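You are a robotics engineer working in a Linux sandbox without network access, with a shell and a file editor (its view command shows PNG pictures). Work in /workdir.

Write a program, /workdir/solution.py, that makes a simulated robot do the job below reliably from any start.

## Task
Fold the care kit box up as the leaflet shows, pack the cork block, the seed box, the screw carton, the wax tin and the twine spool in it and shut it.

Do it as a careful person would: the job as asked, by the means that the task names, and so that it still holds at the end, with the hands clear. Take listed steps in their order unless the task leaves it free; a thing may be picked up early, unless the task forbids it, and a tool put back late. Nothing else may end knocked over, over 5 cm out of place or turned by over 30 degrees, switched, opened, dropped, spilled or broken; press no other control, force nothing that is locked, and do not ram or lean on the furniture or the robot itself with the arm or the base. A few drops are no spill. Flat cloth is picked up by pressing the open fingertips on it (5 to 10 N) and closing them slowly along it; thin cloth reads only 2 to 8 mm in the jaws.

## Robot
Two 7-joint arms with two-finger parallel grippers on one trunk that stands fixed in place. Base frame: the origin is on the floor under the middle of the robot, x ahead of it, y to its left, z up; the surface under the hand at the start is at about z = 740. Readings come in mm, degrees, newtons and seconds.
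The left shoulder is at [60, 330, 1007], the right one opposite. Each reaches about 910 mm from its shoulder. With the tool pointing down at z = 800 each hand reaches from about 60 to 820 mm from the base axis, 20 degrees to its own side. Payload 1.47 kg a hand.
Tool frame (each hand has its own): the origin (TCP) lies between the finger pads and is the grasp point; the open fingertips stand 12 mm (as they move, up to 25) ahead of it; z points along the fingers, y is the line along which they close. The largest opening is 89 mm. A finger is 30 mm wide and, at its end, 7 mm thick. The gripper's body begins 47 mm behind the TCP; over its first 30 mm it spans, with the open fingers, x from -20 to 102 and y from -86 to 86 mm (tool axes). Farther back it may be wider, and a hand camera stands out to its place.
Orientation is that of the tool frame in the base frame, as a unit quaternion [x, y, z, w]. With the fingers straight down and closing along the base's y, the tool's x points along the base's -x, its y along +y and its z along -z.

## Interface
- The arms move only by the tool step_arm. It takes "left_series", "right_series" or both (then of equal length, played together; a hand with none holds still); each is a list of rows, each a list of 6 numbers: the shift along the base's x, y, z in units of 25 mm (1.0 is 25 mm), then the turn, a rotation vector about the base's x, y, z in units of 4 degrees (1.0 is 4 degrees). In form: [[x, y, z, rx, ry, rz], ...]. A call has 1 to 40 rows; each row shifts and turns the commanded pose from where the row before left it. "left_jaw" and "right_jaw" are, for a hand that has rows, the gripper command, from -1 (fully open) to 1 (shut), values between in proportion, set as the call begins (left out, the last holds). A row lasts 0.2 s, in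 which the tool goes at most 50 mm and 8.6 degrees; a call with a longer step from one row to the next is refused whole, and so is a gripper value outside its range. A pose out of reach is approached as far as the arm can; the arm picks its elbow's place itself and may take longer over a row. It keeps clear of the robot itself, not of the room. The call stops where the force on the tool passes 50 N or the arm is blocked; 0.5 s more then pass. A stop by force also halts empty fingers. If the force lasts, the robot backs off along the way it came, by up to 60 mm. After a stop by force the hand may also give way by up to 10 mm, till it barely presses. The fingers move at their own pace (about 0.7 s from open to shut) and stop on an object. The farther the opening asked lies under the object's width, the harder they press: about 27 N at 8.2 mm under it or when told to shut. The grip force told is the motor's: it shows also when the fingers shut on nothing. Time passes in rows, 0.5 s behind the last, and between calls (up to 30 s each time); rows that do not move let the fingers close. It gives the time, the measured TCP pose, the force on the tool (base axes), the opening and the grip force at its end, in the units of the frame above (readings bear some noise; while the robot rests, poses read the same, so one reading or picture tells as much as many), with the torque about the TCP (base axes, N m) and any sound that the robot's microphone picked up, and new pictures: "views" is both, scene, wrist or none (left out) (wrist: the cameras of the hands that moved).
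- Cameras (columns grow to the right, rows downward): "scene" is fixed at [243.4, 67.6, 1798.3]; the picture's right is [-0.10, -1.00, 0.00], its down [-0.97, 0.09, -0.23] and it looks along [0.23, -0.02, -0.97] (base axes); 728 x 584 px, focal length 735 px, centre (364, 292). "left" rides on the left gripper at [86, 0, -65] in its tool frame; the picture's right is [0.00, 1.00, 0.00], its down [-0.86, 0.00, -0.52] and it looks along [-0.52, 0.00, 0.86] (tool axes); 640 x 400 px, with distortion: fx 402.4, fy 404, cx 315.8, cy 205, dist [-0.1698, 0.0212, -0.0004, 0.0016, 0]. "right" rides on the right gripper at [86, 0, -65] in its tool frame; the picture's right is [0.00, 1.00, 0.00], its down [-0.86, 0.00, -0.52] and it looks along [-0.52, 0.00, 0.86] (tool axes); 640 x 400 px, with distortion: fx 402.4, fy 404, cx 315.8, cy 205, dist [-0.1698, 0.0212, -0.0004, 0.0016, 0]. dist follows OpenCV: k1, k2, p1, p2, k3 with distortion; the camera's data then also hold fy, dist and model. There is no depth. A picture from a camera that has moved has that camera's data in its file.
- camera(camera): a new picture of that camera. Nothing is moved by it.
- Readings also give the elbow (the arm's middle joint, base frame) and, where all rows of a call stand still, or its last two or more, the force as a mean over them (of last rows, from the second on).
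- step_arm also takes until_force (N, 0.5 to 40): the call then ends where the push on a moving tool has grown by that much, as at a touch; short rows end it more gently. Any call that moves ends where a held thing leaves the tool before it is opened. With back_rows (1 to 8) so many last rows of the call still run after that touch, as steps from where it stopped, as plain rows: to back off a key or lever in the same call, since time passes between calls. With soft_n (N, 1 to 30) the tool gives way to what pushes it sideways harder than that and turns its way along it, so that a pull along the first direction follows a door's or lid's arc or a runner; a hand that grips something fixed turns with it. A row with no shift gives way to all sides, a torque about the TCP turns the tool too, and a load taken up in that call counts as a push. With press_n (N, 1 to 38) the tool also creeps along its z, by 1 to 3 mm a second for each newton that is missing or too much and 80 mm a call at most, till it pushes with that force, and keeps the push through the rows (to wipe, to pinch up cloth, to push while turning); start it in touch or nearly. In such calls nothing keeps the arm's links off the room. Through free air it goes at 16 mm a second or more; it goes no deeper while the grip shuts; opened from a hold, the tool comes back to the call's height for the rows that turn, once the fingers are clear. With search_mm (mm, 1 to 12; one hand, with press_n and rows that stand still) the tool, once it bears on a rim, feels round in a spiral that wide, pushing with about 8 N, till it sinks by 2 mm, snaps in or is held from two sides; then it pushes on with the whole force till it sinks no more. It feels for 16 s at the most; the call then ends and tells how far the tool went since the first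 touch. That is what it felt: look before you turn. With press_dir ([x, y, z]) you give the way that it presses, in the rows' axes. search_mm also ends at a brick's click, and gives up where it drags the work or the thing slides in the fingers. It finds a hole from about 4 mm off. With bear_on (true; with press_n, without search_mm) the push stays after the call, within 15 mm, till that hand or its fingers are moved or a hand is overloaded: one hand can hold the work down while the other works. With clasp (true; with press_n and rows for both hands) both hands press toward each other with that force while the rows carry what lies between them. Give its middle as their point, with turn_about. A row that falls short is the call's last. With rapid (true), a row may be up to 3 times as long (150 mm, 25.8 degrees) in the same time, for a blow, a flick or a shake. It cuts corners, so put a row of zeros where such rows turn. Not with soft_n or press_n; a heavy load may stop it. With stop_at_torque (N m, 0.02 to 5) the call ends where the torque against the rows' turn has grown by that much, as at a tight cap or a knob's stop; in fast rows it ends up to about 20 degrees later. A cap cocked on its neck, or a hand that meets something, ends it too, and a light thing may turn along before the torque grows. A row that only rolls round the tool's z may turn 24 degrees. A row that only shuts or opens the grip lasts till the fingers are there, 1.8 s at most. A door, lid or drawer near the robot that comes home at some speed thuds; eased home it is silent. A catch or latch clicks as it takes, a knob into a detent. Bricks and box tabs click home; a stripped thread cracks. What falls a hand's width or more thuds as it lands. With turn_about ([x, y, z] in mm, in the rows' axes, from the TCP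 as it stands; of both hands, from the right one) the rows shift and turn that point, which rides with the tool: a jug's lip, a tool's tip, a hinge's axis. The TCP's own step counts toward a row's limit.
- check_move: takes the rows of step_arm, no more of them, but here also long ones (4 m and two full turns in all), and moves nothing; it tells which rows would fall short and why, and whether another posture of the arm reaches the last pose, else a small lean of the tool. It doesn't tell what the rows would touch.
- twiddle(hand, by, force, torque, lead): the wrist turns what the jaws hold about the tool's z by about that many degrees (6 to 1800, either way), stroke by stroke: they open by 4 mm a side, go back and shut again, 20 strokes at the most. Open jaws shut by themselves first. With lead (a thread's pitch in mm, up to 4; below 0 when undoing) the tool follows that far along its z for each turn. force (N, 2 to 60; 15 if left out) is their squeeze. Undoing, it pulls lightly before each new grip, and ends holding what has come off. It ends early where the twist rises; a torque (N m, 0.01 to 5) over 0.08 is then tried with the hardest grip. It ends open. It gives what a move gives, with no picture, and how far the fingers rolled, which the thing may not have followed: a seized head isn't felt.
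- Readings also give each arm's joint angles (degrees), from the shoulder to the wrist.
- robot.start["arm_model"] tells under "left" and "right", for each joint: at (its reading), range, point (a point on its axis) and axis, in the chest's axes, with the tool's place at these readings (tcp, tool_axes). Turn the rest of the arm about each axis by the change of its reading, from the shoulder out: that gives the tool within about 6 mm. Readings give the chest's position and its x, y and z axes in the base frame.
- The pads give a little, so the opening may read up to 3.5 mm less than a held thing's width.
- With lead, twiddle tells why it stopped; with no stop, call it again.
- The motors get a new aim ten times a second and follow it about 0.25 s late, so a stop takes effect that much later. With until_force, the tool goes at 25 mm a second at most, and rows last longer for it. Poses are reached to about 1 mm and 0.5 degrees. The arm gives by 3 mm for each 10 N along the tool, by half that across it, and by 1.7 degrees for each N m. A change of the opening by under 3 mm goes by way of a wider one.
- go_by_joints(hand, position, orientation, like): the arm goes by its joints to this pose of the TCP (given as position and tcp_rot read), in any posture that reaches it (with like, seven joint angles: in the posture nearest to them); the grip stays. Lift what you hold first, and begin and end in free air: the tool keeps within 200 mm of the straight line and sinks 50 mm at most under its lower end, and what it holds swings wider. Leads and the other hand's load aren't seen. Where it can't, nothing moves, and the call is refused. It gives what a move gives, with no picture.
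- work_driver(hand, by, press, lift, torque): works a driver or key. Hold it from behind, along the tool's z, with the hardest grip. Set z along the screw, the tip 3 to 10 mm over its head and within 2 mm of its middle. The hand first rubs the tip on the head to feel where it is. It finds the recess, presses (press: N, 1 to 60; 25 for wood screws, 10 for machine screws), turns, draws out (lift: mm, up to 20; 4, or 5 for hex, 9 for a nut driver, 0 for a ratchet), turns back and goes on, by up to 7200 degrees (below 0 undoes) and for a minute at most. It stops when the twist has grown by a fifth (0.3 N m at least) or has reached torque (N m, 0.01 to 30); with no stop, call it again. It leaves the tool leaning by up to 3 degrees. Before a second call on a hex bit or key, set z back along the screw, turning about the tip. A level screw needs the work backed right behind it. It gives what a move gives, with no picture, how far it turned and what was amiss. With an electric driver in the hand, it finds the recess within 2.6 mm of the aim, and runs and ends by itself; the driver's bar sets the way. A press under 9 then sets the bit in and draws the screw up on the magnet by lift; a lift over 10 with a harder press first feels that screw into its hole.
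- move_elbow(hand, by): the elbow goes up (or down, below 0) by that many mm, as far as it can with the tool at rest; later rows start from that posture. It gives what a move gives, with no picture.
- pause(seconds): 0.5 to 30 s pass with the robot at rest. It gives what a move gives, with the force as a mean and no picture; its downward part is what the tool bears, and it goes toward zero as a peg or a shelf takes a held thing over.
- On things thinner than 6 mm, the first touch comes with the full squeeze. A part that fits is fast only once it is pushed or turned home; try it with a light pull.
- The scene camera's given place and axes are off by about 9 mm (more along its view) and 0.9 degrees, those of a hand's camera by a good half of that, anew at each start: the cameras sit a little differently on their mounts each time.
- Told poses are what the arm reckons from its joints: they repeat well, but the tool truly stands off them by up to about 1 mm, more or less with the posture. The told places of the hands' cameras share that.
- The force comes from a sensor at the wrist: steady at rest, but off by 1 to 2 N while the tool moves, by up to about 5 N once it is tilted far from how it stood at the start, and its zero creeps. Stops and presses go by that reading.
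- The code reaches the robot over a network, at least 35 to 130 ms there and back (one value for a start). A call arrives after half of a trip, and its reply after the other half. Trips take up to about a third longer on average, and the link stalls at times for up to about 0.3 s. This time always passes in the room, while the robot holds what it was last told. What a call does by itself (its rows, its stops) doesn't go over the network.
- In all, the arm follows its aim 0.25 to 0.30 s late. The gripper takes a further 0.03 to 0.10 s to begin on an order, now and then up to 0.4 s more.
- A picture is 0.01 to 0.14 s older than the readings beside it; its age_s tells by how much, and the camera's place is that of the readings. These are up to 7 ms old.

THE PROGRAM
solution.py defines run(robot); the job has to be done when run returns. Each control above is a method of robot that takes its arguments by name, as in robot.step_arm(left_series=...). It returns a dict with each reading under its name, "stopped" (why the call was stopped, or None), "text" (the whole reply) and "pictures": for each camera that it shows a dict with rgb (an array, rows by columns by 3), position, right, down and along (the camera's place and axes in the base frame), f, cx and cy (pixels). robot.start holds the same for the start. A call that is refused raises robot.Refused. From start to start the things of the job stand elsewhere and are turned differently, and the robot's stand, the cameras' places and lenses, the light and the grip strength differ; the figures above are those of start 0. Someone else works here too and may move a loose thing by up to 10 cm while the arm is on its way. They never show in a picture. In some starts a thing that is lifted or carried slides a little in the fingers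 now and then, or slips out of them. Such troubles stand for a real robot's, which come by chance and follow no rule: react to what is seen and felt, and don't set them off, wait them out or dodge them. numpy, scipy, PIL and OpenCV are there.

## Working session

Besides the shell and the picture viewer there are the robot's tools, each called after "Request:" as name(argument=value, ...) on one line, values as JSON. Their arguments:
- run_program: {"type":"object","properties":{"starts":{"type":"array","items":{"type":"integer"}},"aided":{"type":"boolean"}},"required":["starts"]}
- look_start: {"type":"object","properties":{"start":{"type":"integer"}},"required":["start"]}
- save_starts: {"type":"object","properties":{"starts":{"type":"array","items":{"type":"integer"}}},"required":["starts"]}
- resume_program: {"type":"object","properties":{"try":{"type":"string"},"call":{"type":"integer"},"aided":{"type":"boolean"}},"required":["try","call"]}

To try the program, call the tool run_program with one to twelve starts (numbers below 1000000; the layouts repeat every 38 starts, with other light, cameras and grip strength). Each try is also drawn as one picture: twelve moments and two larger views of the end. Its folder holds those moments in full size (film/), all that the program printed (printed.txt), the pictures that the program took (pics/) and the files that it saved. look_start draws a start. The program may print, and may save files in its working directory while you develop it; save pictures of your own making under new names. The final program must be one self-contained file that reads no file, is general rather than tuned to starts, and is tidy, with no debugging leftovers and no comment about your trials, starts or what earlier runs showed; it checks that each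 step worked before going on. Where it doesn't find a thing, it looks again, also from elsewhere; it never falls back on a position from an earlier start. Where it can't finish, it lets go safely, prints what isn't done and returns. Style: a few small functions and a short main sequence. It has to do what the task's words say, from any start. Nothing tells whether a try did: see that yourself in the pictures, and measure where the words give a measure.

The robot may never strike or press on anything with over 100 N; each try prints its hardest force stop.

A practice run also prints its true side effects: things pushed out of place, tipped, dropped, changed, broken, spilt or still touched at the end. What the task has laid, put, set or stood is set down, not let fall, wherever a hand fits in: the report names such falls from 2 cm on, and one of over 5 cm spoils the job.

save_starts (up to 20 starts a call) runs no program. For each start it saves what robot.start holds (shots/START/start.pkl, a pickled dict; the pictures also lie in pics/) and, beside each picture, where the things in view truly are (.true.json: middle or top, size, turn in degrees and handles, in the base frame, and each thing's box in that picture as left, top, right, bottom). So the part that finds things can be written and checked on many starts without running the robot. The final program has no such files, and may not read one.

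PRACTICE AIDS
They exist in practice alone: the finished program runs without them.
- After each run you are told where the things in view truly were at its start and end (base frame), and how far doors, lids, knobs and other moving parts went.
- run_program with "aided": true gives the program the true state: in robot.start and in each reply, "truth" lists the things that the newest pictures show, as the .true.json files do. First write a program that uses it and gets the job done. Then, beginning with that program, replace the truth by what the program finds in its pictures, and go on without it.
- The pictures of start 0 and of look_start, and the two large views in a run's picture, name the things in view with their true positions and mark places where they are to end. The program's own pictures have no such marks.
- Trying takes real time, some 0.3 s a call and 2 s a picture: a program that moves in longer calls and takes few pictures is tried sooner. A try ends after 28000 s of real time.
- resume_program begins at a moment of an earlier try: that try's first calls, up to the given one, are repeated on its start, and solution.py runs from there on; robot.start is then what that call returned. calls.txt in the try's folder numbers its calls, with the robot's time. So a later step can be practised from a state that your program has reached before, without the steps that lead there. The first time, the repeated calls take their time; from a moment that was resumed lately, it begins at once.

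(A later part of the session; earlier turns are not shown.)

```bash
cd /workdir && cat src/a_rig.py && cat src/e_job.py && cat my/hook.py && cat my/x_drop.py && cat my/build.sh
```

```text
"""Fold the care kit box, pack the five goods in it and shut it.

Lengths are in mm, angles in degrees. In the box's frame u runs from the middle
of its base toward the lid, v to the left and w up from the table.
"""
import re
from functools import partial

import cv2
import numpy as np
from scipy.optimize import least_squares
from scipy.spatial.transform import Rotation

TABLE = 740.0
CARD = 2.7
TIP = 24.5            # shut fingertips, ahead of the TCP
HALF_FINGER = 15.0
WRIST = 240.0         # wrist, behind the TCP
REACH = 700.0         # wrist, from the shoulder
GIVE = 0.95           # of an arm that bears on the table, for each newton
ALONG, ACROSS, UP = np.eye(3)
SIDE = {"left": 1, "right": -1}
OTHER = {"left": "right", "right": "left"}
SLID_OUT = "left the tool"
SHOULDER = {"left": np.array([60.0, 330.0, 1007.0]), "right": np.array([60.0, -330.0, 1007.0])}


class Trouble(Exception):
    """A step of the job could not be done."""


def require(condition, complaint):
    if not condition:
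        raise Trouble(complaint)


# ---------------------------------------------------------------- geometry

def unit(vector):
    return np.asarray(vector, float) / np.linalg.norm(vector)


def turn(axis, angle):
    return Rotation.from_rotvec(unit(axis) * np.radians(angle)).as_matrix()


def heading(angle):
    return turn(UP, angle)[:, 0]


def bearing(vector):
    return np.degrees(np.arctan2(vector[1], vector[0]))


def wrap(angle, period=360):
    return (angle + period / 2) % period - period / 2


def down(azimuth):
    """Tool axes with the fingers straight down and the camera toward this azimuth."""
    return turn(UP, azimuth) @ np.diag([1.0, -1.0, -1.0])


def outward(hand):
    return down(90 * SIDE[hand])


def tip_ahead(gap):
    """How far the fingertips stand ahead of the TCP at this opening."""
    return 25 - 13 * ((gap - 12) / 77) ** 2


class Frame:
    """A place and a heading on the table."""

    def __init__(self, x, y, yaw=0.0):
        self.x, self.y, self.yaw = x, y, yaw
        self.origin = np.array([x, y, TABLE])
        self.axes = turn(UP, yaw)

    def point(self, local):
        return self.origin + np.asarray(local, float) @ self.axes.T

    def local(self, point):
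        return (np.asarray(point, float) - self.origin) @ self.axes

    def is_near(self, other, mm, degrees):
        return np.linalg.norm(self.origin - other.origin) < mm and abs(wrap(self.yaw - other.yaw)) < degrees

    def tips(self, local, tool):
        """The pose that has the middle of the shut fingertips at this point."""
        return self.point(local - TIP * tool[:, 2]), self.axes @ tool

    def nose(self, local, tool, ahead=TIP):
        """The pose that has the fingertips' edge that faces away from the camera at this point."""
        return self.point(local - ahead * tool[:, 2] + HALF_FINGER * tool[:, 0]), self.axes @ tool

    def pad(self, local, tool, gap):
        """The pose that has the tip of the pad that is nearer to the robot at this point."""
        across = tool[:, 1] * np.sign(tool[0, 1])
        return self.point(local - tip_ahead(gap) * tool[:, 2] + gap / 2 * across), self.axes @ tool


ROOM = Frame(0.0, 0.0)


def roll(hand, position, tool):
    """The camera's azimuth, counted from the way that the arm points."""
    return wrap(bearing(tool[:, 0]) - bearing(position - SHOULDER[hand]))


def within_reach(hand, position, tool):
    """Lean the tool about its fingertips as little as the arm's reach needs."""
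    tips = position + TIP * tool[:, 2]
    axis = np.cross(UP, SHOULDER[hand] - position)
    for lean in range(26):
        leaned = turn(axis, lean) @ tool
        if np.linalg.norm(tips - (TIP + WRIST) * leaned[:, 2] - SHOULDER[hand]) <= REACH:
            break
    return tips - TIP * leaned[:, 2], leaned


def row(shift, spin=(0, 0, 0)):
    return [*(np.asarray(shift, float) / 25), *(np.asarray(spin, float) / 4)]


STILL = row((0, 0, 0))


# ---------------------------------------------------------------- the robot

class Rig:
    """The robot, its latest readings and what is known of its hand cameras."""

    def __init__(self, robot):
        self.robot = robot
        self.now = robot.start
        self.mounts = {hand: np.zeros(6) for hand in SIDE}
        self.bearing = {}

    def call(self, control, **arguments):
        self.now = getattr(self.robot, control)(**arguments)
        return self.now["stopped"]

    def pose(self, hand):
        tool = Rotation.from_quat(self.now[hand + "_tcp_rot"]).as_matrix()
        return np.array(self.now[hand + "_position"], float), tool

    def tips(self, hand):
        position, tool = self.pose(hand)
        return position + TIP * tool[:, 2]

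    def force(self, hand):
        return np.array(self.now[hand + "_contact_force"], float)

    def gap(self, hand):
        return self.now[hand + "_finger_gap"]

    def wound(self, hand):
        """The wrist's roll as it stands, which may be over half a turn."""
        joint = SIDE[hand] * self.now[hand + "_joint angles"][6]
        return joint + wrap(roll(hand, *self.pose(hand)) - joint)

    def raise_elbow(self, hand):
        """Put the elbow back up if rolling the wrist has swung it out."""
        if abs(self.now[hand + "_joint angles"][2]) > 35:
            self.call("move_elbow", hand=hand, by=150)

    def look(self, hand):
        self.raise_elbow(hand)
        view = View(self.robot.camera(camera=hand)["pictures"][hand], hand, self.mounts[hand])
        view.hide_fingers(*self.pose(hand), self.gap(hand))
        return view

    def settle(self, hand, position, tool):
        """Go by the joints to a pose, with the elbow up and the wrist unwound."""
        side = SIDE[hand]
        like = [-side * bearing(position - SHOULDER[hand]), 15, 0, 110, 0, 60, side * roll(hand, position, tool)]
        self.call("go_by_joints", hand=hand, position=position.tolist(),
                  orientation=Rotation.from_matrix(tool).as_quat().tolist(), like=[float(a) for a in like])

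    def rows(self, paths, mm, degrees):
        """Rows that take each hand through its poses, the hands keeping in step."""
        at = {hand: self.pose(hand) for hand in paths}
        rows = {hand: [] for hand in paths}
        for k in range(max(map(len, paths.values()))):
            legs = {}
            for hand, path in paths.items():
                goal = within_reach(hand, *path[min(k, len(path) - 1)])
                spin = Rotation.from_matrix(goal[1] @ at[hand][1].T).as_rotvec()
                legs[hand] = goal[0] - at[hand][0], np.degrees(spin)
                at[hand] = goal
            count = 1 + int(max(max(np.linalg.norm(shift) / mm, np.linalg.norm(spin) / degrees)
                                for shift, spin in legs.values()))
            for hand, (shift, spin) in legs.items():
                rows[hand] += [row(shift / count, spin / count)] * count
        return rows

    def play(self, rows, gap=None, **options):
        """Play the rows; tell why they were stopped, if they were."""
        for first in range(0, len(next(iter(rows.values()))), 40):
            arguments = {hand + "_series": series[first:first + 40] for hand, series in rows.items()}
            if gap is not None and first == 0:
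                arguments.update({hand + "_jaw": float(np.clip(1 - gap / 44.5, -1, 1)) for hand in rows})
            stopped = self.call("step_arm", **arguments, **options)
            if stopped:
                return stopped
        return None

    def attempt(self, paths, mm=40, degrees=8, gap=None, rest=0, **options):
        """Move along the paths; tell why their end was not reached, if it wasn't."""
        self.ease_off(*paths)
        rows = self.rows(paths, mm, degrees)
        stopped = self.play({hand: series + [STILL] * rest for hand, series in rows.items()}, gap, **options)
        short = max(np.linalg.norm(self.pose(hand)[0] - within_reach(hand, *path[-1])[0]) for hand, path in paths.items())
        return stopped or ("the place is out of reach" if "out of reach" in self.now["text"] and short > 6 else None)

    def move(self, paths, **options):
        """Move along the paths to their end, also when card slides out of the fingers on the way."""
        for _ in range(4):
            stopped = self.attempt(paths, **options)
            if not stopped or SLID_OUT not in stopped:
                break
            for hand, push in self.bearing.items():
                if self.force(hand)[2] < np.linalg.norm(push) / 2:
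                    self.bear_on(hand, push)
            paths = {hand: path[np.argmin([np.linalg.norm(pose[0] - self.pose(hand)[0]) for pose in path]):]
                     for hand, path in paths.items()}
        require(not stopped, stopped)

    def lifted(self, hand, height):
        """The hand's pose, raised until its fingertips are at least this high."""
        position, tool = self.pose(hand)
        return position + UP * max(0, TABLE + height - self.tips(hand)[2]), tool

    def shifted(self, hand, position):
        """The hand's pose at another place, with the wrist's roll kept."""
        start, tool = self.pose(hand)
        return position, turn(UP, bearing(position - SHOULDER[hand]) - bearing(start - SHOULDER[hand])) @ tool

    def swing(self, hand, position, tool, clear=0):
        """A path up to a clear height and over to a pose, the wrist rolling the way that its joint allows."""
        start, now = self.lifted(hand, clear)
        change = roll(hand, position, tool) - self.wound(hand)
        shares = (0, 1 / 3, 2 / 3) if abs(change) > 120 else (0,)
        return {hand: [(start + (position - start) * share, turn(UP, change * share) @ now) for share in shares]
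                + [(position, tool)]}

    def grip(self, hand, gap):
        self.play({hand: [STILL] * 4}, gap)
        return self.gap(hand)

    def press(self, hand, newtons, direction, rows, **options):
        """Play the rows while pressing, also on from where card slides out of the fingers."""
        for _ in range(4):
            stopped = self.play({hand: rows}, press_n=newtons, press_dir=unit(direction).tolist(), **options)
            if not stopped or SLID_OUT not in stopped:
                break
            rows = rows[int(re.search(r"\d+", stopped).group()) - 1:]
        require(not stopped, stopped)

    def bear_on(self, hand, push):
        """Push with this force and keep pushing while the other hand works."""
        newtons = float(np.linalg.norm(push))
        self.press(hand, newtons, push, [STILL] * 9, bear_on=True)
        self.bearing[hand] = push
        require(self.force(hand)[2] > newtons / 2 and abs(self.tips(hand)[2] - TABLE) < 10,
                "the %s hand doesn't hold the box down" % hand)

    def ease_off(self, *hands):
        """Take a lasting push back the way it was put on, so that the fingers don't drag the card."""
        for hand in hands:
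            if hand in self.bearing:
                self.play({hand: [row(-GIVE * self.bearing.pop(hand) / 3)] * 3})


# ---------------------------------------------------------------- the job's state

TRAVEL = 66           # fingertips pass over everything that stands on the table
LOOK = 146
FORWARD, BACKWARD = down(0), down(180)
SURVEY = {"right": [(400, -200, 275, 180), (480, -120, 195, 90), (560, -200, 235, 0), (500, -260, 125, -90)],
          "left": [(420, 200, 275, 180), (400, -80, 235, 180), (450, -150, 155, -90), (520, -60, 195, 0),
                   (500, -40, 115, 90)]}
PARKED = {"right": ROOM.tips((480, -480, 180), outward("right")), "left": ROOM.tips((480, 200, 180), outward("left"))}


class Job:
    """The robot, the table, where the box stands and what has been done to it."""

    def __init__(self, robot):
        self.rig = Rig(robot)
        self.ground = None
        self.box = self.station = ROOM
        self.placing = None
        self.flat = {(panel, hand) for panel in CUTS if panel not in BEHIND_EARS for hand in SIDE}
        self.goods = {data[0]: Good(*data) for data in GOODS}

    def edges(self, hand):
        """The box's edges that this hand's camera can go by."""
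        flat = [on_side(side, CUTS[panel]) for panel, side in sorted(self.flat)]
        return np.vstack(flat + ([] if ("slot", hand) in self.flat else [on_side(hand, TRAY)]))

    def lift(self, *panels, hands=tuple(SIDE)):
        """Note that these panels no longer lie flat."""
        self.flat -= {(panel, hand) for panel in panels for hand in hands}

    def lies_flat(self, view, panel):
        return shows(view, on_side(view.hand, CUTS[panel]), self.box)

    def is_moved(self):
        return not self.box.is_near(self.station, 25, 8)

    def go(self, hand, points, tool=None, **options):
        """Take the fingertips through points of the box's frame."""
        tool = outward(hand) if tool is None else tool
        self.rig.move({hand: [self.box.tips(point, tool) for point in points]}, **options)

    def rise(self, *hands, height=TRAVEL):
        self.rig.move({hand: [self.rig.lifted(hand, height)] for hand in hands})

    def hover(self, hand, u, v, height=LOOK):
        """The path up and over to a place beside or above the box."""
        return self.rig.swing(hand, *self.box.tips((u, v, height), outward(hand)), clear=TRAVEL)

    def recognise(self, view):
        """Find the box anew in a picture: near where it stood and, unless it is right there, farther off too."""
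        edges, best, found = self.edges(view.hand), 0.5, None
        for span, spin, step, doubt in ((12, 5, 1.5, 0), (140, 45, 3, 0.12)):
            yaws = self.box.yaw + np.arange(-spin, spin + 0.1, step / 2)
            frame = refine([view], edges, search([view], edges, self.box, span, yaws, step))
            quality = agreement([view], edges, frame) - doubt
            if quality > best:
                best, found = quality, frame
            if found and (best > 0.88 or found.is_near(self.box, 4, 1.5)):
                break
        self.box = found or self.box
        return bool(found)

    def locate(self, hand, u, v):
        """Look at the box from above this place, and from higher up if it doesn't show."""
        for height in (LOOK, LOOK + 60, LOOK + 120):
            self.rig.move(self.hover(hand, u, v, height), gap=0)
            view = self.rig.look(hand)
            if self.recognise(view):
                return view
        raise Trouble("the box is not to be seen")

    def confirm(self, hand, u, v):
        view = self.locate(hand, u, v)
        require(not self.is_moved(), "the box has been moved")
        return view

    def bear_on(self, hand, newtons, against=(0, 0, 0)):
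        """Press down and keep pressing; the slant toward the shoulder makes up for the arm's give."""
        inward = unit((SHOULDER[hand] - self.rig.tips(hand)) * [1, 1, 0])
        self.rig.bear_on(hand, newtons * unit(0.33 * inward + self.box.axes @ against - UP))

    def pin(self, hand, look, spot, against, lean=0):
        """Look with one hand, and pin the box down with the other, braced against the push that is to come."""
        other = OTHER[hand]
        self.rig.move(self.hover(hand, *look) | self.hover(other, *spot, TRAVEL), gap=0)
        self.confirm(hand, *look)
        self.go(other, [(*spot, TRAVEL), (*spot, 8.5)], turn(ACROSS, -lean) @ outward(other), mm=20)
        self.bear_on(other, 35, against)
        return self.confirm(hand, *look)


# ---------------------------------------------------------------- finding and placing the blank

def survey(job):
    """Look at the table with both hands; find the blank, the cameras' mounts and the free room."""
    rig = job.rig
    for shift in ((0, 0, 0), (40, 40, 30)):
        poses = {hand: [ROOM.tips(np.add(stop[:3], shift), down(stop[3])) for stop in SURVEY[hand]] for hand in SIDE}
        for hand in SIDE:
            rig.settle(hand, *poses[hand][0])
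        views = []
        for hand in ("right", "left"):
            for pose in poses[hand]:
                rig.move({hand: [pose]}, gap=89)
                views.append(rig.look(hand))
            if hand == "right":
                rig.move({hand: [PARKED[hand]]})
        blank = search(views, BLANK[::2], Frame(540, -100), 320, range(-180, 180, 3), 4)
        blank = refine(views, BLANK, blank, rig.mounts, windows=(10, 7, 4, 2.5, 2))
        if all(agreement([view for view in views if view.hand == hand], BLANK, blank) > 0.5 for hand in SIDE):
            job.box, job.station, job.ground = blank, blank, Ground(views, blank)
            return
        rig.mounts = {hand: np.zeros(6) for hand in SIDE}
    raise Trouble("the flat box is not to be seen")


def slide_blank(job, goal):
    """Slide the blank under two fingertips, each pressing on one of its small panels."""
    spots = [(u, v * SIDE[hand], 0) for panel, u, v in (("front ear", -98, 123), ("back ear", 96, 123), ("wing", 198, 114))
             for hand in SIDE if (panel, hand) in job.flat]

    def cost(pair):
        left, right = (np.array([job.box.point(spot), goal.point(spot)]) for spot in pair)
        far = max(np.linalg.norm(left - SHOULDER["left"], axis=1).max(), np.linalg.norm(right - SHOULDER["right"], axis=1).max())
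        overhang = job.ground.edge + 28 - min(left[:, 0].min(), right[:, 0].min())
        crowding = 150 - (left[:, 1] - right[:, 1]).min()
        return max(far, 700) - 0.3 * np.linalg.norm(left[0] - right[0]) + 20 * max(0, overhang, crowding)

    pair = dict(zip(SIDE, min(((left, right) for left in spots for right in spots), key=cost)))

    def poses(frame, height):
        return {hand: ROOM.tips(frame.point(spot) + UP * (height - TABLE), outward(hand)) for hand, spot in pair.items()}

    job.rig.move({hand: [job.rig.lifted(hand, TRAVEL), poses(job.box, TRAVEL)[hand], poses(job.box, 18)[hand]]
                  for hand in pair}, gap=0)
    job.rig.move({hand: [pose] for hand, pose in poses(job.box, 6).items()}, mm=5)
    way = [Frame(job.box.x + part * (goal.x - job.box.x), job.box.y + part * (goal.y - job.box.y),
                 job.box.yaw + part * wrap(goal.yaw - job.box.yaw)) for part in (0.5, 1)]
    rows = job.rig.rows({hand: [poses(frame, 6)[hand] for frame in way] for hand in pair}, mm=8, degrees=3)
    job.rig.play({hand: [STILL] * 5 + series for hand, series in rows.items()}, press_n=14, press_dir=[0, 0, -1])
    job.box = goal
    job.rise(*pair)


def place_blank(job):
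    """Bring the blank square in front of the robot, where both hands reach all round it."""
    goal = job.ground.place(max(460, job.ground.edge + 50), TRAY_ROOM)
    for _ in range(12):
        room = [job.ground.clearance(frame.point(TRAY_ROOM)).min() for frame in (job.box, goal)]
        if job.box.is_near(goal, 16, 4) and room[0] > min(0, room[1] - 8):
            return
        slide_blank(job, job.ground.waypoint(job.box, goal))
        job.locate("right", *job.box.local(job.box.point((40, 0, 0)) - 130 * ACROSS)[:2])
    require(job.box.is_near(goal, 30, 10), "the flat box doesn't slide into reach")


def true_cameras(job):
    """Fit the cameras' mounts once more, from where they look while the hands work."""
    job.rig.move(job.hover("left", 0, 135) | job.hover("right", 0, -135))
    views = [job.confirm(hand, 0, 135 * SIDE[hand]) for hand in SIDE]
    job.box = refine(views, BLANK, job.box, job.rig.mounts, windows=(5, 3, 2))


# ======== dev hook (never in the final program)
import pickle as _pk, time as _tm, sys as _sys, traceback as _tb, json as _js
_LOG = open("log.txt", "a", buffering=1)
_D = dict(n=0, job=None, truth={}, t=0)
np.set_printoptions(precision=1, suppress=True, linewidth=200)
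def _log(*a): print(*a, file=_LOG)
def _where():
    f = _sys._getframe(1); names = []
    while f:
        n = f.f_code.co_name
        if f.f_globals is globals() and n[0] not in "_<" and n not in ("call", "play", "attempt", "move", "go", "run", "insist"): names.append(n)
        f = f.f_back
    return "<".join(names[:3])
def _true_box():
    t = _D["truth"].get("care kit box")
    return t and Frame(t["centre"][0], t["centre"][1], wrap(t["yaw"] + 90))
class _Proxy:
    def __init__(s, robot): s._r = robot; s.start = robot.start; s.Refused = robot.Refused; s._take(robot.start)
    def _take(s, r):
        t = r.get("truth")
        _D["t"] = r.get("t") or _D["t"]
        if t:
            now = {x["name"].replace("care kit box ", ""): x for x in (t["things"] if isinstance(t, dict) else t)}
            _D["truth"].update(now); _D["fresh"] = now
    def __getattr__(s, name):
        def _f(**kw):
            _D["n"] += 1
            try: r = getattr(s._r, name)(**kw)
            except Exception as e:
                _log(_D["n"], _where(), "REFUSED", e); raise
            s._take(r); job = _D["job"]; B = job.box if job and job.box else ROOM
            if name == "camera":
                fr = _D.get("fresh", {}); T = _true_box()
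                _log(_D["n"], _where(), "PIC", kw["camera"], T and "box %.1f %.1f %.1f" % (T.x, T.y, T.yaw),
                     " ".join("%s=%.0f" % ("".join(w[0] for w in k.split()), v["now"]) for k, v in fr.items() if "now" in v and abs(v["now"]) > .6))
                _js.dump(dict(n=_D["n"], where=_where(), hand=kw["camera"], truth=_D["truth"], fresh=list(fr), box=[B.x, B.y, B.yaw],
                              pose=[job.rig.now[kw["camera"] + k] for k in ("_position", "_tcp_rot", "_finger_gap")] if kw["camera"] != "scene" else None,
                              other=[job.rig.now[OTHER[kw["camera"]] + k] for k in ("_position", "_tcp_rot", "_finger_gap")] if kw["camera"] != "scene" else None), _PICS)
                _PICS.write("\n"); _PICS.flush()
                return r
            out = []
            for h in SIDE:
                if h + "_series" in kw or kw.get("hand") == h or name == "pause" or (job and h in job.rig.bearing and r["stopped"]):
                    R = Rotation.from_quat(r[h + "_tcp_rot"]).as_matrix()
                    out.append("%s %s F%s g%.1f" % (h[0].upper(), B.local(np.array(r[h + "_position"]) + TIP * R[:, 2]), np.array(r[h + "_contact_force"]) @ B.axes, r[h + "_finger_gap"]) + (" j3=%.0f" % r[h + "_joint angles"][2] if abs(r[h + "_joint angles"][2]) > 55 else ""))
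            notes = [l[:200] for l in r["text"].split("\n") if any(w in l for w in ("reach", "short", "heard", "stopp")) and name != "move_elbow"]
            _log(_D["n"], "t%.0f" % r["t"], _where(), *out, *(["!!"] + notes if notes else []))
            return r
        return _f
_PICS = open("pics.jsonl", "a")
_recognise = Job.recognise
def _rec(self, view):
    old = self.box; ok = _recognise(self, view); T = _true_box()
    if T and "care kit box" in _D.get("fresh", {}):
        e = np.r_[T.local(self.box.origin)[:2], wrap(self.box.yaw - T.yaw)]
        _log("   recognise", ok, "err", e, "agree %.2f" % agreement([view], self.edges(view.hand), self.box), "was off", np.r_[T.local(old.origin)[:2], wrap(old.yaw - T.yaw)])
        if DEV.get("box") and (not ok or np.abs(e).max() > DEV["box"]):
            self.box = T; _log("   TRUTH USED"); return True
    else: _log("   recognise", ok, "%.1f %.1f %.1f" % (self.box.x, self.box.y, self.box.yaw), "agree %.2f" % agreement([view], self.edges(view.hand), self.box))
    return ok
Job.recognise = _rec
_spot = spot
def spot(job, view, good):
    q = good.quality; _spot(job, view, good); ok = good.quality > q; t = _D.get("fresh", {}).get(good.name)
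    if t:
        e = ok and np.array([good.frame.x - t["centre"][0], good.frame.y - t["centre"][1], 0 if good.round else wrap(good.frame.yaw - t["yaw"], 180)])
        _log("   spot", good.name, ok, "q%.2f" % good.quality, "err", e, "floor", good.floor, "true", t["centre"], t.get("tilt"))
    else: _log("   spot", good.name, ok, "q%.2f" % good.quality, good.frame and good.frame.origin, good.floor)
_fold_angle = fold_angle
def fold_angle(*a, **k):
    r = _fold_angle(*a, **k); _log("   angle", r); return r
_shows = shows
def shows(view, edges, frame, within=3):
    r = _shows(view, edges, frame, within); o, s = trace(view, edges, frame, within + 1); _log("   shows", r, "%d/%d" % (np.sum(np.abs(np.nan_to_num(o, nan=99)) < within), len(o))); return r
_let_go = let_go
def let_go(job):
    _log("TROUBLE", repr(_sys.exc_info()[1])[:300], "<".join(f.name for f in _tb.extract_tb(_sys.exc_info()[2])[::-1] if f.name not in ("require", "insist")))
    _let_go(job)
_insist = insist
def insist(job, placing, step):
    _D["job"] = job; k = [s[2] for s in STEPS].index(step)
    if DEV.get("resume"):
        if k < DEV["resume"][1]: return
        if k == DEV["resume"][1]:
            st = _pk.load(open("/workdir/runs/%s/state%d.pkl" % tuple(DEV["resume"]), "rb"))
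            job.rig.mounts, job.flat, job.box, job.station, _D["n"] = st["mounts"], st["flat"], Frame(*st["box"]), Frame(*st["station"]), st["n"]
            job.placing = globals().get(st["placing"])
            job.ground = Ground.__new__(Ground); job.ground.__dict__.update(st["ground"])
            for name, (f, floor, q) in st["goods"].items():
                G = job.goods[name]; G.frame, G.floor, G.quality = f and Frame(*f), floor, q
    if k > DEV.get("until", 99): return
    if job.ground:
        xyz = lambda f: f and (f.x, f.y, f.yaw)
        _pk.dump(dict(mounts=job.rig.mounts, flat=job.flat, box=xyz(job.box), station=xyz(job.station), placing=job.placing and job.placing.__name__, ground=job.ground.__dict__, n=_D["n"],
                      goods={n: (xyz(G.frame), G.floor, G.quality) for n, G in job.goods.items()}), open("state%d.pkl" % k, "wb"))
    _log("==== step", k, STEPS[k][0], "after call", _D["n"], "t", _D["t"], _tm.strftime("%H:%M:%S"))
    _insist(job, placing, step, DEV.get("tries", 4))
_run = run
def run(robot):
    _run(_Proxy(robot))


# dev: each good is dropped once, at a bad place
import random as _rnd
_put0 = put
_DROPPED = set()
def put(job, good):
    if good.name in _DROPPED: return _put0(job, good)
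    _DROPPED.add(good.name)
    rig = job.rig
    kinds = ["wall", "edge", "inside", "outside", "in"]
    kind = kinds[(len(_DROPPED) + int(abs(rig.robot.start["left_position"][0]) * 10)) % 5]
    u = good.slot[0]
    stops = [job.box.tips(stop + CARRY * UP, BACKWARD) for stop in route(job, good)]
    if kind == "edge":
        b = _D["truth"]["goods board"]; F = Frame(b["centre"][0], b["centre"][1], b["yaw"])
        way = np.vstack([np.linspace(a, c, 60) for a, c in zip([rig.pose("left")[0], stops[0][0]], [stops[0][0], stops[1][0]])])
        half = np.array(b["size"][:2]) / 2
        p = next((p for p in way if (np.abs(F.local(p)[:2]) > half + 3).any()), way[-1])
        carry(job, good, {"left": [rig.shifted("left", p)]})
    else:
        carry(job, good, {"left": [rig.shifted("left", position) for position, _ in stops]})
        carry(job, good, rig.swing("left", *stops[-1])); rig.raise_elbow("left")
        v = dict(wall=_rnd.choice((98, 108)), inside=88, outside=117, **{"in": 70})[kind]
        carry(job, good, {"left": [job.box.tips((u, 110, CARRY), BACKWARD), job.box.tips((u, v, CARRY), BACKWARD)]})
    rig.grip("left", good.width + 10); rig.robot.camera(camera="left")
    _log("DROPPED", good.name, kind, job.box.local(rig.tips("left")), "->", job.box.local(_D["truth"][good.name]["centre"]), _D["truth"][good.name].get("tilt"))
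    raise Trouble("dropped on purpose")
#!/bin/bash
# usage: build.sh "dict(...)" (dev) or build.sh (final)
cd /workdir; cat src/*.py > solution.py
if [ -n "$1" ]; then echo "DEV = $1" >> solution.py; cat my/hook.py >> solution.py; [ -n "$2" ] && cat $2 >> solution.py; fi
python3 -m pyflakes solution.py 2>/dev/null; python3 -c "exec(open('/workdir/solution.py').read().replace('open(\"log.txt\"','open(\"/tmp/log.txt\"').replace('open(\"pics.jsonl\"','open(\"/tmp/pics.jsonl\"'))"; wc -l solution.py
```

```bash
cd /workdir && cat src/i_shut.py
```

```text
# ---------------------------------------------------------------- shutting the lid

def lid_finger(job, angle, along=57, lean=0):
    """The right hand's pose with its fingertips on the lid, folded by this angle."""
    return job.box.nose(on_lid(angle, along), turn(ACROSS, lean) @ FORWARD)


def front_fingers(job, point, lean):
    """The left hand's pose with its open fingers' edge at this point by the front wall."""
    return job.box.nose(point, turn(ACROSS, -lean) @ BACKWARD, ahead=tip_ahead(89))


def brace_front_wall(job):
    """Stand the open left fingers before the front wall, so that the box can't slide."""
    job.rig.move(job.rig.swing("left", *front_fingers(job, (-112, 60, 184), 20), clear=LOOK), gap=89)
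    job.rig.move({"left": [front_fingers(job, (u, 0, w), 20) for u, w in ((-97, 94), (-82, 29), (-75.8, 29))]})


def swing_lid_over(job):
    """Push the lid from behind: first the back wall comes upright, then the lid comes over."""
    def poses(*points):
        return [job.box.nose((u, 0, w), FORWARD) for u, w in points]

    job.rig.move({"right": [job.box.tips((150, -170, 210), FORWARD)] + poses((250, 190), (228, 140), (225, 85))}, gap=0)
    job.rig.move({"right": poses((195, 95), (150, 122), (110, 130), (70, 125))
                  + [lid_finger(job, 25, 70), lid_finger(job, 45), lid_finger(job, 58, lean=4),
                     lid_finger(job, 70, lean=8)]}, mm=10)


def tuck_flap(job):
    """Bend the flap's tip in behind the front wall while the lid comes down."""
    def flap_tip(angle):
        return front_fingers(job, on_lid(70, LID) + FLAP * slant(160.5 + angle) - (1.5, 0, 5.3), 8)

    rig = job.rig
    rig.move({"left": [front_fingers(job, (-92, 0, 35), 20), front_fingers(job, (-90, 0, 62), 8), flap_tip(64)]}, mm=10)
    rig.move({"left": [flap_tip(angle) for angle in (75, 88, 102)]}, mm=4, rest=1)
    rig.move({"right": [lid_finger(job, 76, lean=8)], "left": [front_fingers(job, (-63, 0, 48.5), 8)]}, mm=2)
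    rig.move({"right": [lid_finger(job, 83, lean=6)]}, mm=3)
    require(rig.force("right")[2] < 12, "the flap doesn't go in")
    rig.move({"left": [front_fingers(job, (-95, 0, 55), 20)]}, mm=8)


def press_lid_home(job):
    rig = job.rig
    rig.move({"right": [lid_finger(job, 89)]}, mm=3)
    rig.attempt({"right": [lid_finger(job, 96)]}, mm=1, until_force=7)
    rig.call("pause", seconds=8)
    rig.move({"right": [lid_finger(job, 85)]}, mm=3)
    job.rise("left", "right", height=LOOK)


def lid_angle(job):
    """How far the lid is folded; it can lie level only with its wings and its flap inside."""
    job.rig.move(job.rig.swing("left", *front_fingers(job, (-60, 220, 184), 0)) | job.hover("right", 0, -125))
    spots = [(96.3, away) for away in range(90, 135, 4)]
    return fold_angle(job.rig.look("right"), job.box, on_lid(90, 0), UP, -ALONG, spots, least=60, sign=-1)


def shut_lid(job):
    job.rig.move(job.hover("right", 20, -280))
    job.confirm("left", 10, 120)
    brace_front_wall(job)
    swing_lid_over(job)
    tuck_flap(job)
    press_lid_home(job)
    require(lid_angle(job) > 84, "the lid doesn't stay shut")


# ---------------------------------------------------------------- the whole job

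def let_go(job):
    """Set down what a hand carries, open the fingers a little and lift both hands clear, the pinning one last."""
    rig = job.rig
    pinning = next(iter(rig.bearing), "left")
    for hand in (OTHER[pinning], pinning):
        position, tool = rig.pose(hand)
        if hand not in rig.bearing and rig.now[hand + "_grip_force"] > 5 and rig.gap(hand) > 1.2:
            if rig.gap(hand) > THINNEST:
                rig.attempt({hand: [(position + UP * (TABLE - rig.tips(hand)[2]), tool)]}, mm=4, until_force=5)
            rig.grip(hand, rig.gap(hand) + 12)
        for _ in range(3):
            if not rig.attempt({hand: [rig.lifted(hand, LOOK)]}, mm=20):
                break


def insist(job, placing, step, tries=6):
    """Do a step with the box in the place that it needs; where it fails, let go and try again."""
    for tries_left in reversed(range(tries)):
        try:
            if placing is not job.placing or job.is_moved():
                placing(job)
                job.placing, job.station = placing, job.box
            return step(job)
        except (Trouble, job.rig.robot.Refused):
            let_go(job)
            if not tries_left:
                raise


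STEPS = [("finding the flat box", None, survey),
         ("placing the flat box", place_blank, true_cameras),
         ("folding the right side", place_blank, partial(fold_side, hand="right")),
         ("folding the left side", place_blank, partial(fold_side, hand="left")),
         ("folding the left ears", place_blank, partial(fold_ears, hand="left")),
         ("folding the right ears", place_blank, partial(fold_ears, hand="right")),
         ("creasing the front wall", place_blank, crease_front_wall),
         ("locking the front wall", place_blank, lock_front_wall),
         ("folding the right wing", place_for_lid, partial(fold_wing, hand="right")),
         ("folding the flap", place_for_lid, fold_flap),
         ("folding the left wing", place_for_lid, partial(fold_wing, hand="left")),
         ("raising the back wall", place_for_lid, raise_back_wall),
         *[("packing the " + name, place_for_packing, partial(pack, name=name)) for name, *_ in GOODS],
         ("shutting the lid", place_for_packing, shut_lid)]


def run(robot):
    job = Job(robot)
    for k, (_, placing, step) in enumerate(STEPS):
        try:
            insist(job, placing, step)
        except (Trouble, robot.Refused) as trouble:
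            print("Stopped: %s. Not done: %s." % (trouble, "; ".join(name for name, *_ in STEPS[k:])))
            return
    print("The box is folded, packed and shut.")
```

```bash
cd /workdir && cat src/f_fold.py
```

```text
# ---------------------------------------------------------------- folding the tray

def arc_rows(inward, radius, start, end, count):
    """Rows along which the free edge of a panel swings up."""
    angles = np.radians(np.linspace(start, end, count + 1))
    points = radius * (np.outer(-np.cos(angles), inward) + np.outer(np.sin(angles), UP))
    return [row(step) for step in np.diff(points, axis=0)]


def pry_up(job, hand, edge, out, tool, radius, newtons, angle=45):
    """Press the side of the fingers against a flat panel's edge and take it up by friction."""
    outside = edge + (HALF_FINGER + 4) * out
    sag = 6 if job.box.point(edge)[0] < job.ground.edge - 25 else 0
    job.go(hand, [outside + TRAVEL * UP, outside + 18 * UP], tool, gap=0)
    job.rig.attempt({hand: [job.box.tips(outside - (1 + sag) * UP, tool)]}, mm=4, rest=1, until_force=7)
    if job.rig.tips(hand)[2] > TABLE + 5:
        job.ground.block(job.rig.tips(hand))
        job.placing = None
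        raise Trouble("a thing lies beside the box")
    inward = -job.box.axes @ out
    job.rig.press(hand, newtons, inward, [STILL] * 7 + arc_rows(inward, radius, 0, angle, 9))


def panel_angle(job, view, hinge, out, length, least=66):
    spots = [(along, length) for along in range(-32, 33, 4)]
    return fold_angle(view, job.box, hinge + CARD / 2 * UP, out, UP, spots, least)


def fold_panel(job, view, panel, hinge, tool, length, top, wait, newtons=15):
    """Pry a panel up, get under it and push it past upright, since it springs back."""
    hand, out = view.hand, tool[:, 0]

    def at(away, up):
        return hinge + (away + HALF_FINGER) * out + up * UP

    def under(angle, radius, up):
        cos, sin = np.cos(np.radians(angle)), np.sin(np.radians(angle))
        return at(radius * cos + CARD / 2 * sin, radius * sin + CARD / 2 * (1 - cos) + up)

    if job.lies_flat(view, panel) or panel_angle(job, view, hinge, out, length, least=5) < 25:
        pry_up(job, hand, hinge + length * out, out, tool, length, newtons)
        job.rig.play({hand: arc_rows(-job.box.axes @ out, length, 48, 75, 5)})
        job.go(hand, [at(0.8 * length, length + 4), at(length + 4, length - 8), at(length + 4, 4)], tool, mm=20)
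    else:
        job.go(hand, [at(length + 4, TRAVEL), at(length + 4, 4)], tool)
    over = list(zip(np.linspace(90, top, 5), np.linspace(0.7 * length, length - 8, 5)))
    job.go(hand, [under(angle, length, -14) for angle in (25, 40, 60)]
           + [under(angle, radius, -1) for angle, radius in over], tool, mm=9, rest=wait)
    job.go(hand, [under(angle, radius, 2) for angle, radius in over[-2::-1]]
           + [under(60, length, -8), at(0.6 * length, TRAVEL)], tool, mm=20)


def fold_side(job, hand):
    side = SIDE[hand]
    hinge, look = 101.5 * side * ACROSS, (0, 135 * side)
    view = job.pin(hand, look, (0, -45 * side), 0.15 * side * ACROSS)
    job.lift("side", "front ear", "back ear", hands=[hand])
    fold_panel(job, view, "side", hinge, outward(hand), 43.5, 150, 25)
    require(panel_angle(job, job.locate(hand, *look), hinge, side * ACROSS, 43.5) > 75, "the side doesn't stay up")


def sweep_ear(job, hand, end):
    """Swing the ear at one end (-1 front, 1 back) of a standing side inward, past square."""
    side = SIDE[hand]

    def behind(angle, off=0, height=11):
        cos, sin = np.cos(np.radians(angle)), np.sin(np.radians(angle))
        along, normal = np.array([end * cos, -side * sin]), np.array([end * sin, side * cos])
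        finger = normal / np.maximum(np.abs(normal), 0.5) * [9, HALF_FINGER]
        return (*([end * 70.8, side * 103] + 38 * along + (CARD / 2 + off) * normal + finger), height)

    job.go(hand, [behind(-5, 18, TRAVEL), behind(-5, 18)], mm=30)
    job.go(hand, [behind(angle) for angle in np.linspace(0, 152, 11)], mm=12, rest=12)
    job.go(hand, [behind(134), behind(115), behind(95), behind(78, 3), behind(78, 3, TRAVEL)], mm=25)


def fold_ears(job, hand):
    side = SIDE[hand]
    job.pin(hand, (0, 135 * side), (0, -70 * side), np.zeros(3))
    for end in (-1, 1):
        sweep_ear(job, hand, end)
    view = job.locate(hand, 0, 135 * side)
    require(all(job.lies_flat(view, panel) for panel in BEHIND_EARS), "the ears don't stay in")
    job.flat |= {(panel, hand) for panel in BEHIND_EARS}


def crease_front_wall(job):
    """Pry the inner wall up and crease it at the wall's top, which leaves a corner to push on."""
    job.pin("right", (0, -135), (48, 72), -0.15 * ALONG)
    job.lift("front wall", "inner wall")
    job.go("right", [(-184, -25, TRAVEL + 30)], FORWARD)
    pry_up(job, "right", np.array([-164.8, -25, 0]), -ALONG, FORWARD, 90, 10, angle=30)
    job.go("right", [(-155, -25, 44), (-130, -25, 44), (-112, -25, 40), (-91, -25, 33)], FORWARD, mm=6, rest=4)
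    job.go("right", [(-115, -25, 45), (-140, -25, 75), (-140, -40, 90)], FORWARD, mm=20)
    require(not job.lies_flat(job.locate("right", 0, -135), "inner wall"), "the inner wall doesn't come up")


def astride(job, hand, gap, *points, tilt=0):
    """A path of the outer pad of a hand that straddles the front wall."""
    v, tool = {"left": 77, "right": -54}[hand], turn(ACROSS, -tilt) @ outward(hand)
    return {hand: [job.box.pad((u, v, w), tool, gap) for u, w in points]}


def raise_front_wall(job):
    """Push the front wall up with one pad, catching the inner wall under the palm; the other finger then pins the base."""
    rig, path = job.rig, partial(astride, job, "right")
    view = job.pin("right", (60, -130), (48, 72), -0.15 * ALONG)
    rig.move(path(89, (-146, 85), (-146, 14)), gap=89)
    rig.move(path(64, (-129, 12), (-125, 3.5)), mm=6, gap=64)
    if job.lies_flat(view, "front wall"):
        inward = job.box.axes @ ALONG
        rig.press("right", 12, inward, [STILL] * 6 + arc_rows(inward, 43, 5, 50, 10))
    else:
        rig.move(path(64, (-108, 8), (-100, 24)), mm=6)
    rig.move(path(64, (-96, 34), (-91, 35)), mm=6)
    rig.move(path(64, (-85, 30), (-81, 14), (-78.5, 3), tilt=12), mm=6, degrees=4)
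    rig.move(path(64, (-78, 3)), degrees=4)
    job.bear_on("right", 20)
    require(rig.tips("right")[2] < TABLE + 2, "the inner wall keeps the right hand off the base")


def roll_inner_wall(job):
    """Roll the inner wall down under one fingertip, and hold it there."""
    rig, path = job.rig, partial(astride, job, "left")
    job.locate("left", 60, 130)
    job.go("left", [(-67, 100, 100)], gap=50)
    rig.move(path(50, (-92, 75)))
    rig.move(path(50, (-92, 44), (-93, 34), (-97, 24), (-97, 10), (-96, 3)), mm=5, rest=1)
    rig.move(path(26, (-78, 3.5)), gap=26, rest=2)
    rig.move(path(22, (-77, 3.5)), gap=0, rest=2)
    require(rig.gap("left") < 33, "the inner wall doesn't roll in")


def pinch_tabs_home(job):
    """Pinch the double wall with both hands, rocking them while the tabs still scrape on the base."""
    rig = job.rig

    def both(gap, u, tilt=0):
        return astride(job, "left", gap, (u, 3.5), tilt=tilt) | astride(job, "right", gap, (u, 3.5), tilt=tilt)

    rig.move(astride(job, "right", 26, (-78, 3.5)), gap=26, rest=2)
    rig.move(both(14, -76), gap=0, rest=4)
    for tilt in (6, 12, 0, 12):
        if rig.gap("left") > 12:
            rig.move(both(14, -76, tilt), rest=3)
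    rig.move(both(10, -75.4), rest=2)
    rig.play({hand: [STILL] * 4 for hand in SIDE}, gap=35)
    job.rise(*SIDE)


def lock_front_wall(job):
    raise_front_wall(job)
    roll_inner_wall(job)
    pinch_tabs_home(job)
    job.rig.move(job.hover("left", 0, 190) | job.hover("right", 60, -130))
    require(shows(job.locate("right", 60, -130), WALL_MIDDLE, job.box, within=6), "the tabs don't lock")
    job.lift("slot")


# ---------------------------------------------------------------- folding the lid

def grip_front_wall(job):
    job.rig.move(job.hover("left", -70.7, 70, TRAVEL), gap=35)
    job.go("left", [(-70.7, 70, 20)], mm=20)
    require(6 < job.rig.grip("left", 0) < 13, "the front wall is not in the left hand")


def release_front_wall(job):
    job.rig.grip("left", 35)
    job.rig.move(job.hover("left", -20, 190))


def slide_tray(job, goal):
    """Slide the box by its front wall."""
    job.rig.move(job.hover("right", 20, -200))
    grip_front_wall(job)
    position, tool = job.rig.pose("left")
    job.rig.move({"left": [(goal.point(job.box.local(position)), goal.axes @ job.box.axes.T @ tool)],
                  "right": [goal.tips((20, -200, LOOK), outward("right"))]}, mm=12, degrees=2, rest=1)
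    job.box = goal
    release_front_wall(job)
    job.locate("right", 20, -130)
    require(job.box.is_near(goal, 16, 5), "the box doesn't slide along")


def place_for_lid(job):
    slide_tray(job, job.ground.place(max(400, job.ground.edge - 10), LID_ROOM))


def place_for_packing(job):
    slide_tray(job, job.ground.place(max(470, job.ground.edge + 78), PACKING_ROOM))


def fold_wing(job, hand):
    side = SIDE[hand]
    hinge, look = np.array([198, 96.3 * side, 0]), (150, 135 * side)
    view = job.pin(hand, look, (180, -48 * side), 0.15 * side * ACROSS)
    job.lift("wing", hands=[hand])
    fold_panel(job, view, "wing", hinge, outward(hand), 35.9, 154, 25)
    require(panel_angle(job, job.locate(hand, *look), hinge, side * ACROSS, 35.9) > 78, "the wing doesn't stay up")


def fold_flap(job):
    def look_from_behind():
        job.go("right", [(290, -20, LOOK)], FORWARD)
        return job.rig.look("right")

    hinge = np.array([256, -20, 0])
    job.pin("right", (150, -135), (180, 25), 0.15 * ALONG, lean=20)
    job.lift("flap")
    fold_panel(job, look_from_behind(), "flap", hinge, FORWARD, 34.6, 100, 2, newtons=18)
    job.locate("right", 150, -135)
    require(panel_angle(job, look_from_behind(), hinge, ALONG, 34.6, least=-10) > 25, "the flap doesn't stay up")


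def lift_lid_by_flap(job):
    """Pinch the flap, bend it just enough, and lift the lid by it until a finger fits under."""
    rig, tool = job.rig, outward("right")
    job.go("right", [(266, -50, TRAVEL)], gap=60)
    job.go("right", [(266, -50, 11.5)])
    job.go("right", [(258, -50, 11.5)], gap=20, rest=2)
    job.go("right", [(256, -50, 11.5)], gap=0, rest=3)
    require(1.2 < rig.gap("right") < 7, "the flap is not in the right hand")
    held = job.box.local(rig.pose("right")[0]) - FLAP_HINGE

    def lifted(angle, lean, pull=3, off=0):
        tilt = turn(ACROSS, -lean)
        hinge = BACK_HINGE + (WALL + LID + pull) * slant(angle)
        return job.box.point(hinge + tilt @ (held + off * UP)), job.box.axes @ tilt @ tool

    rig.move({"right": [lifted(0, 14, pull=0), lifted(0, 30, pull=0)]}, degrees=4, rest=15)
    rig.move({"right": [lifted(angle, 0.6 * angle) for angle in (5, 15, 30, 45, 55)]}, mm=14, degrees=4, rest=10)
    rig.move({"right": [lifted(40, 18), lifted(25, 3)]}, mm=14, degrees=4)
    rig.grip("right", 45)
    rig.move({"right": [lifted(25, 3, off=45)]})


def push_back_wall_up(job):
    """Push the lid forward from behind, so that the back wall folds, and let it spring back."""
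    def path(*points):
        return {"right": [job.box.nose((u, -40, w), FORWARD) for u, w in points]}

    arc = [(BACK_HINGE + 176 * slant(angle) - 19 * UP)[::2] for angle in (26, 32, 40, 50)]
    job.rig.move(path((230, 170), (278, 130), (276, 40)), gap=0)
    job.rig.move(path((255, 45), *arc, (150, 125), (110, 140), (70, 142), (30, 135)), mm=12, rest=5)
    job.rig.move(path((110, 145), (200, 130), (250, 170)), mm=25)


def raise_back_wall(job):
    job.rig.move(job.hover("left", 0, 135) | job.hover("right", 60, -135))
    job.confirm("right", 60, -135)
    grip_front_wall(job)
    job.lift("back wall")
    lift_lid_by_flap(job)
    push_back_wall_up(job)
    job.go("right", [(120, -230, 170)])
    release_front_wall(job)
    require(not job.lies_flat(job.locate("right", 20, -130), "back wall"), "the back wall doesn't stay up")
```

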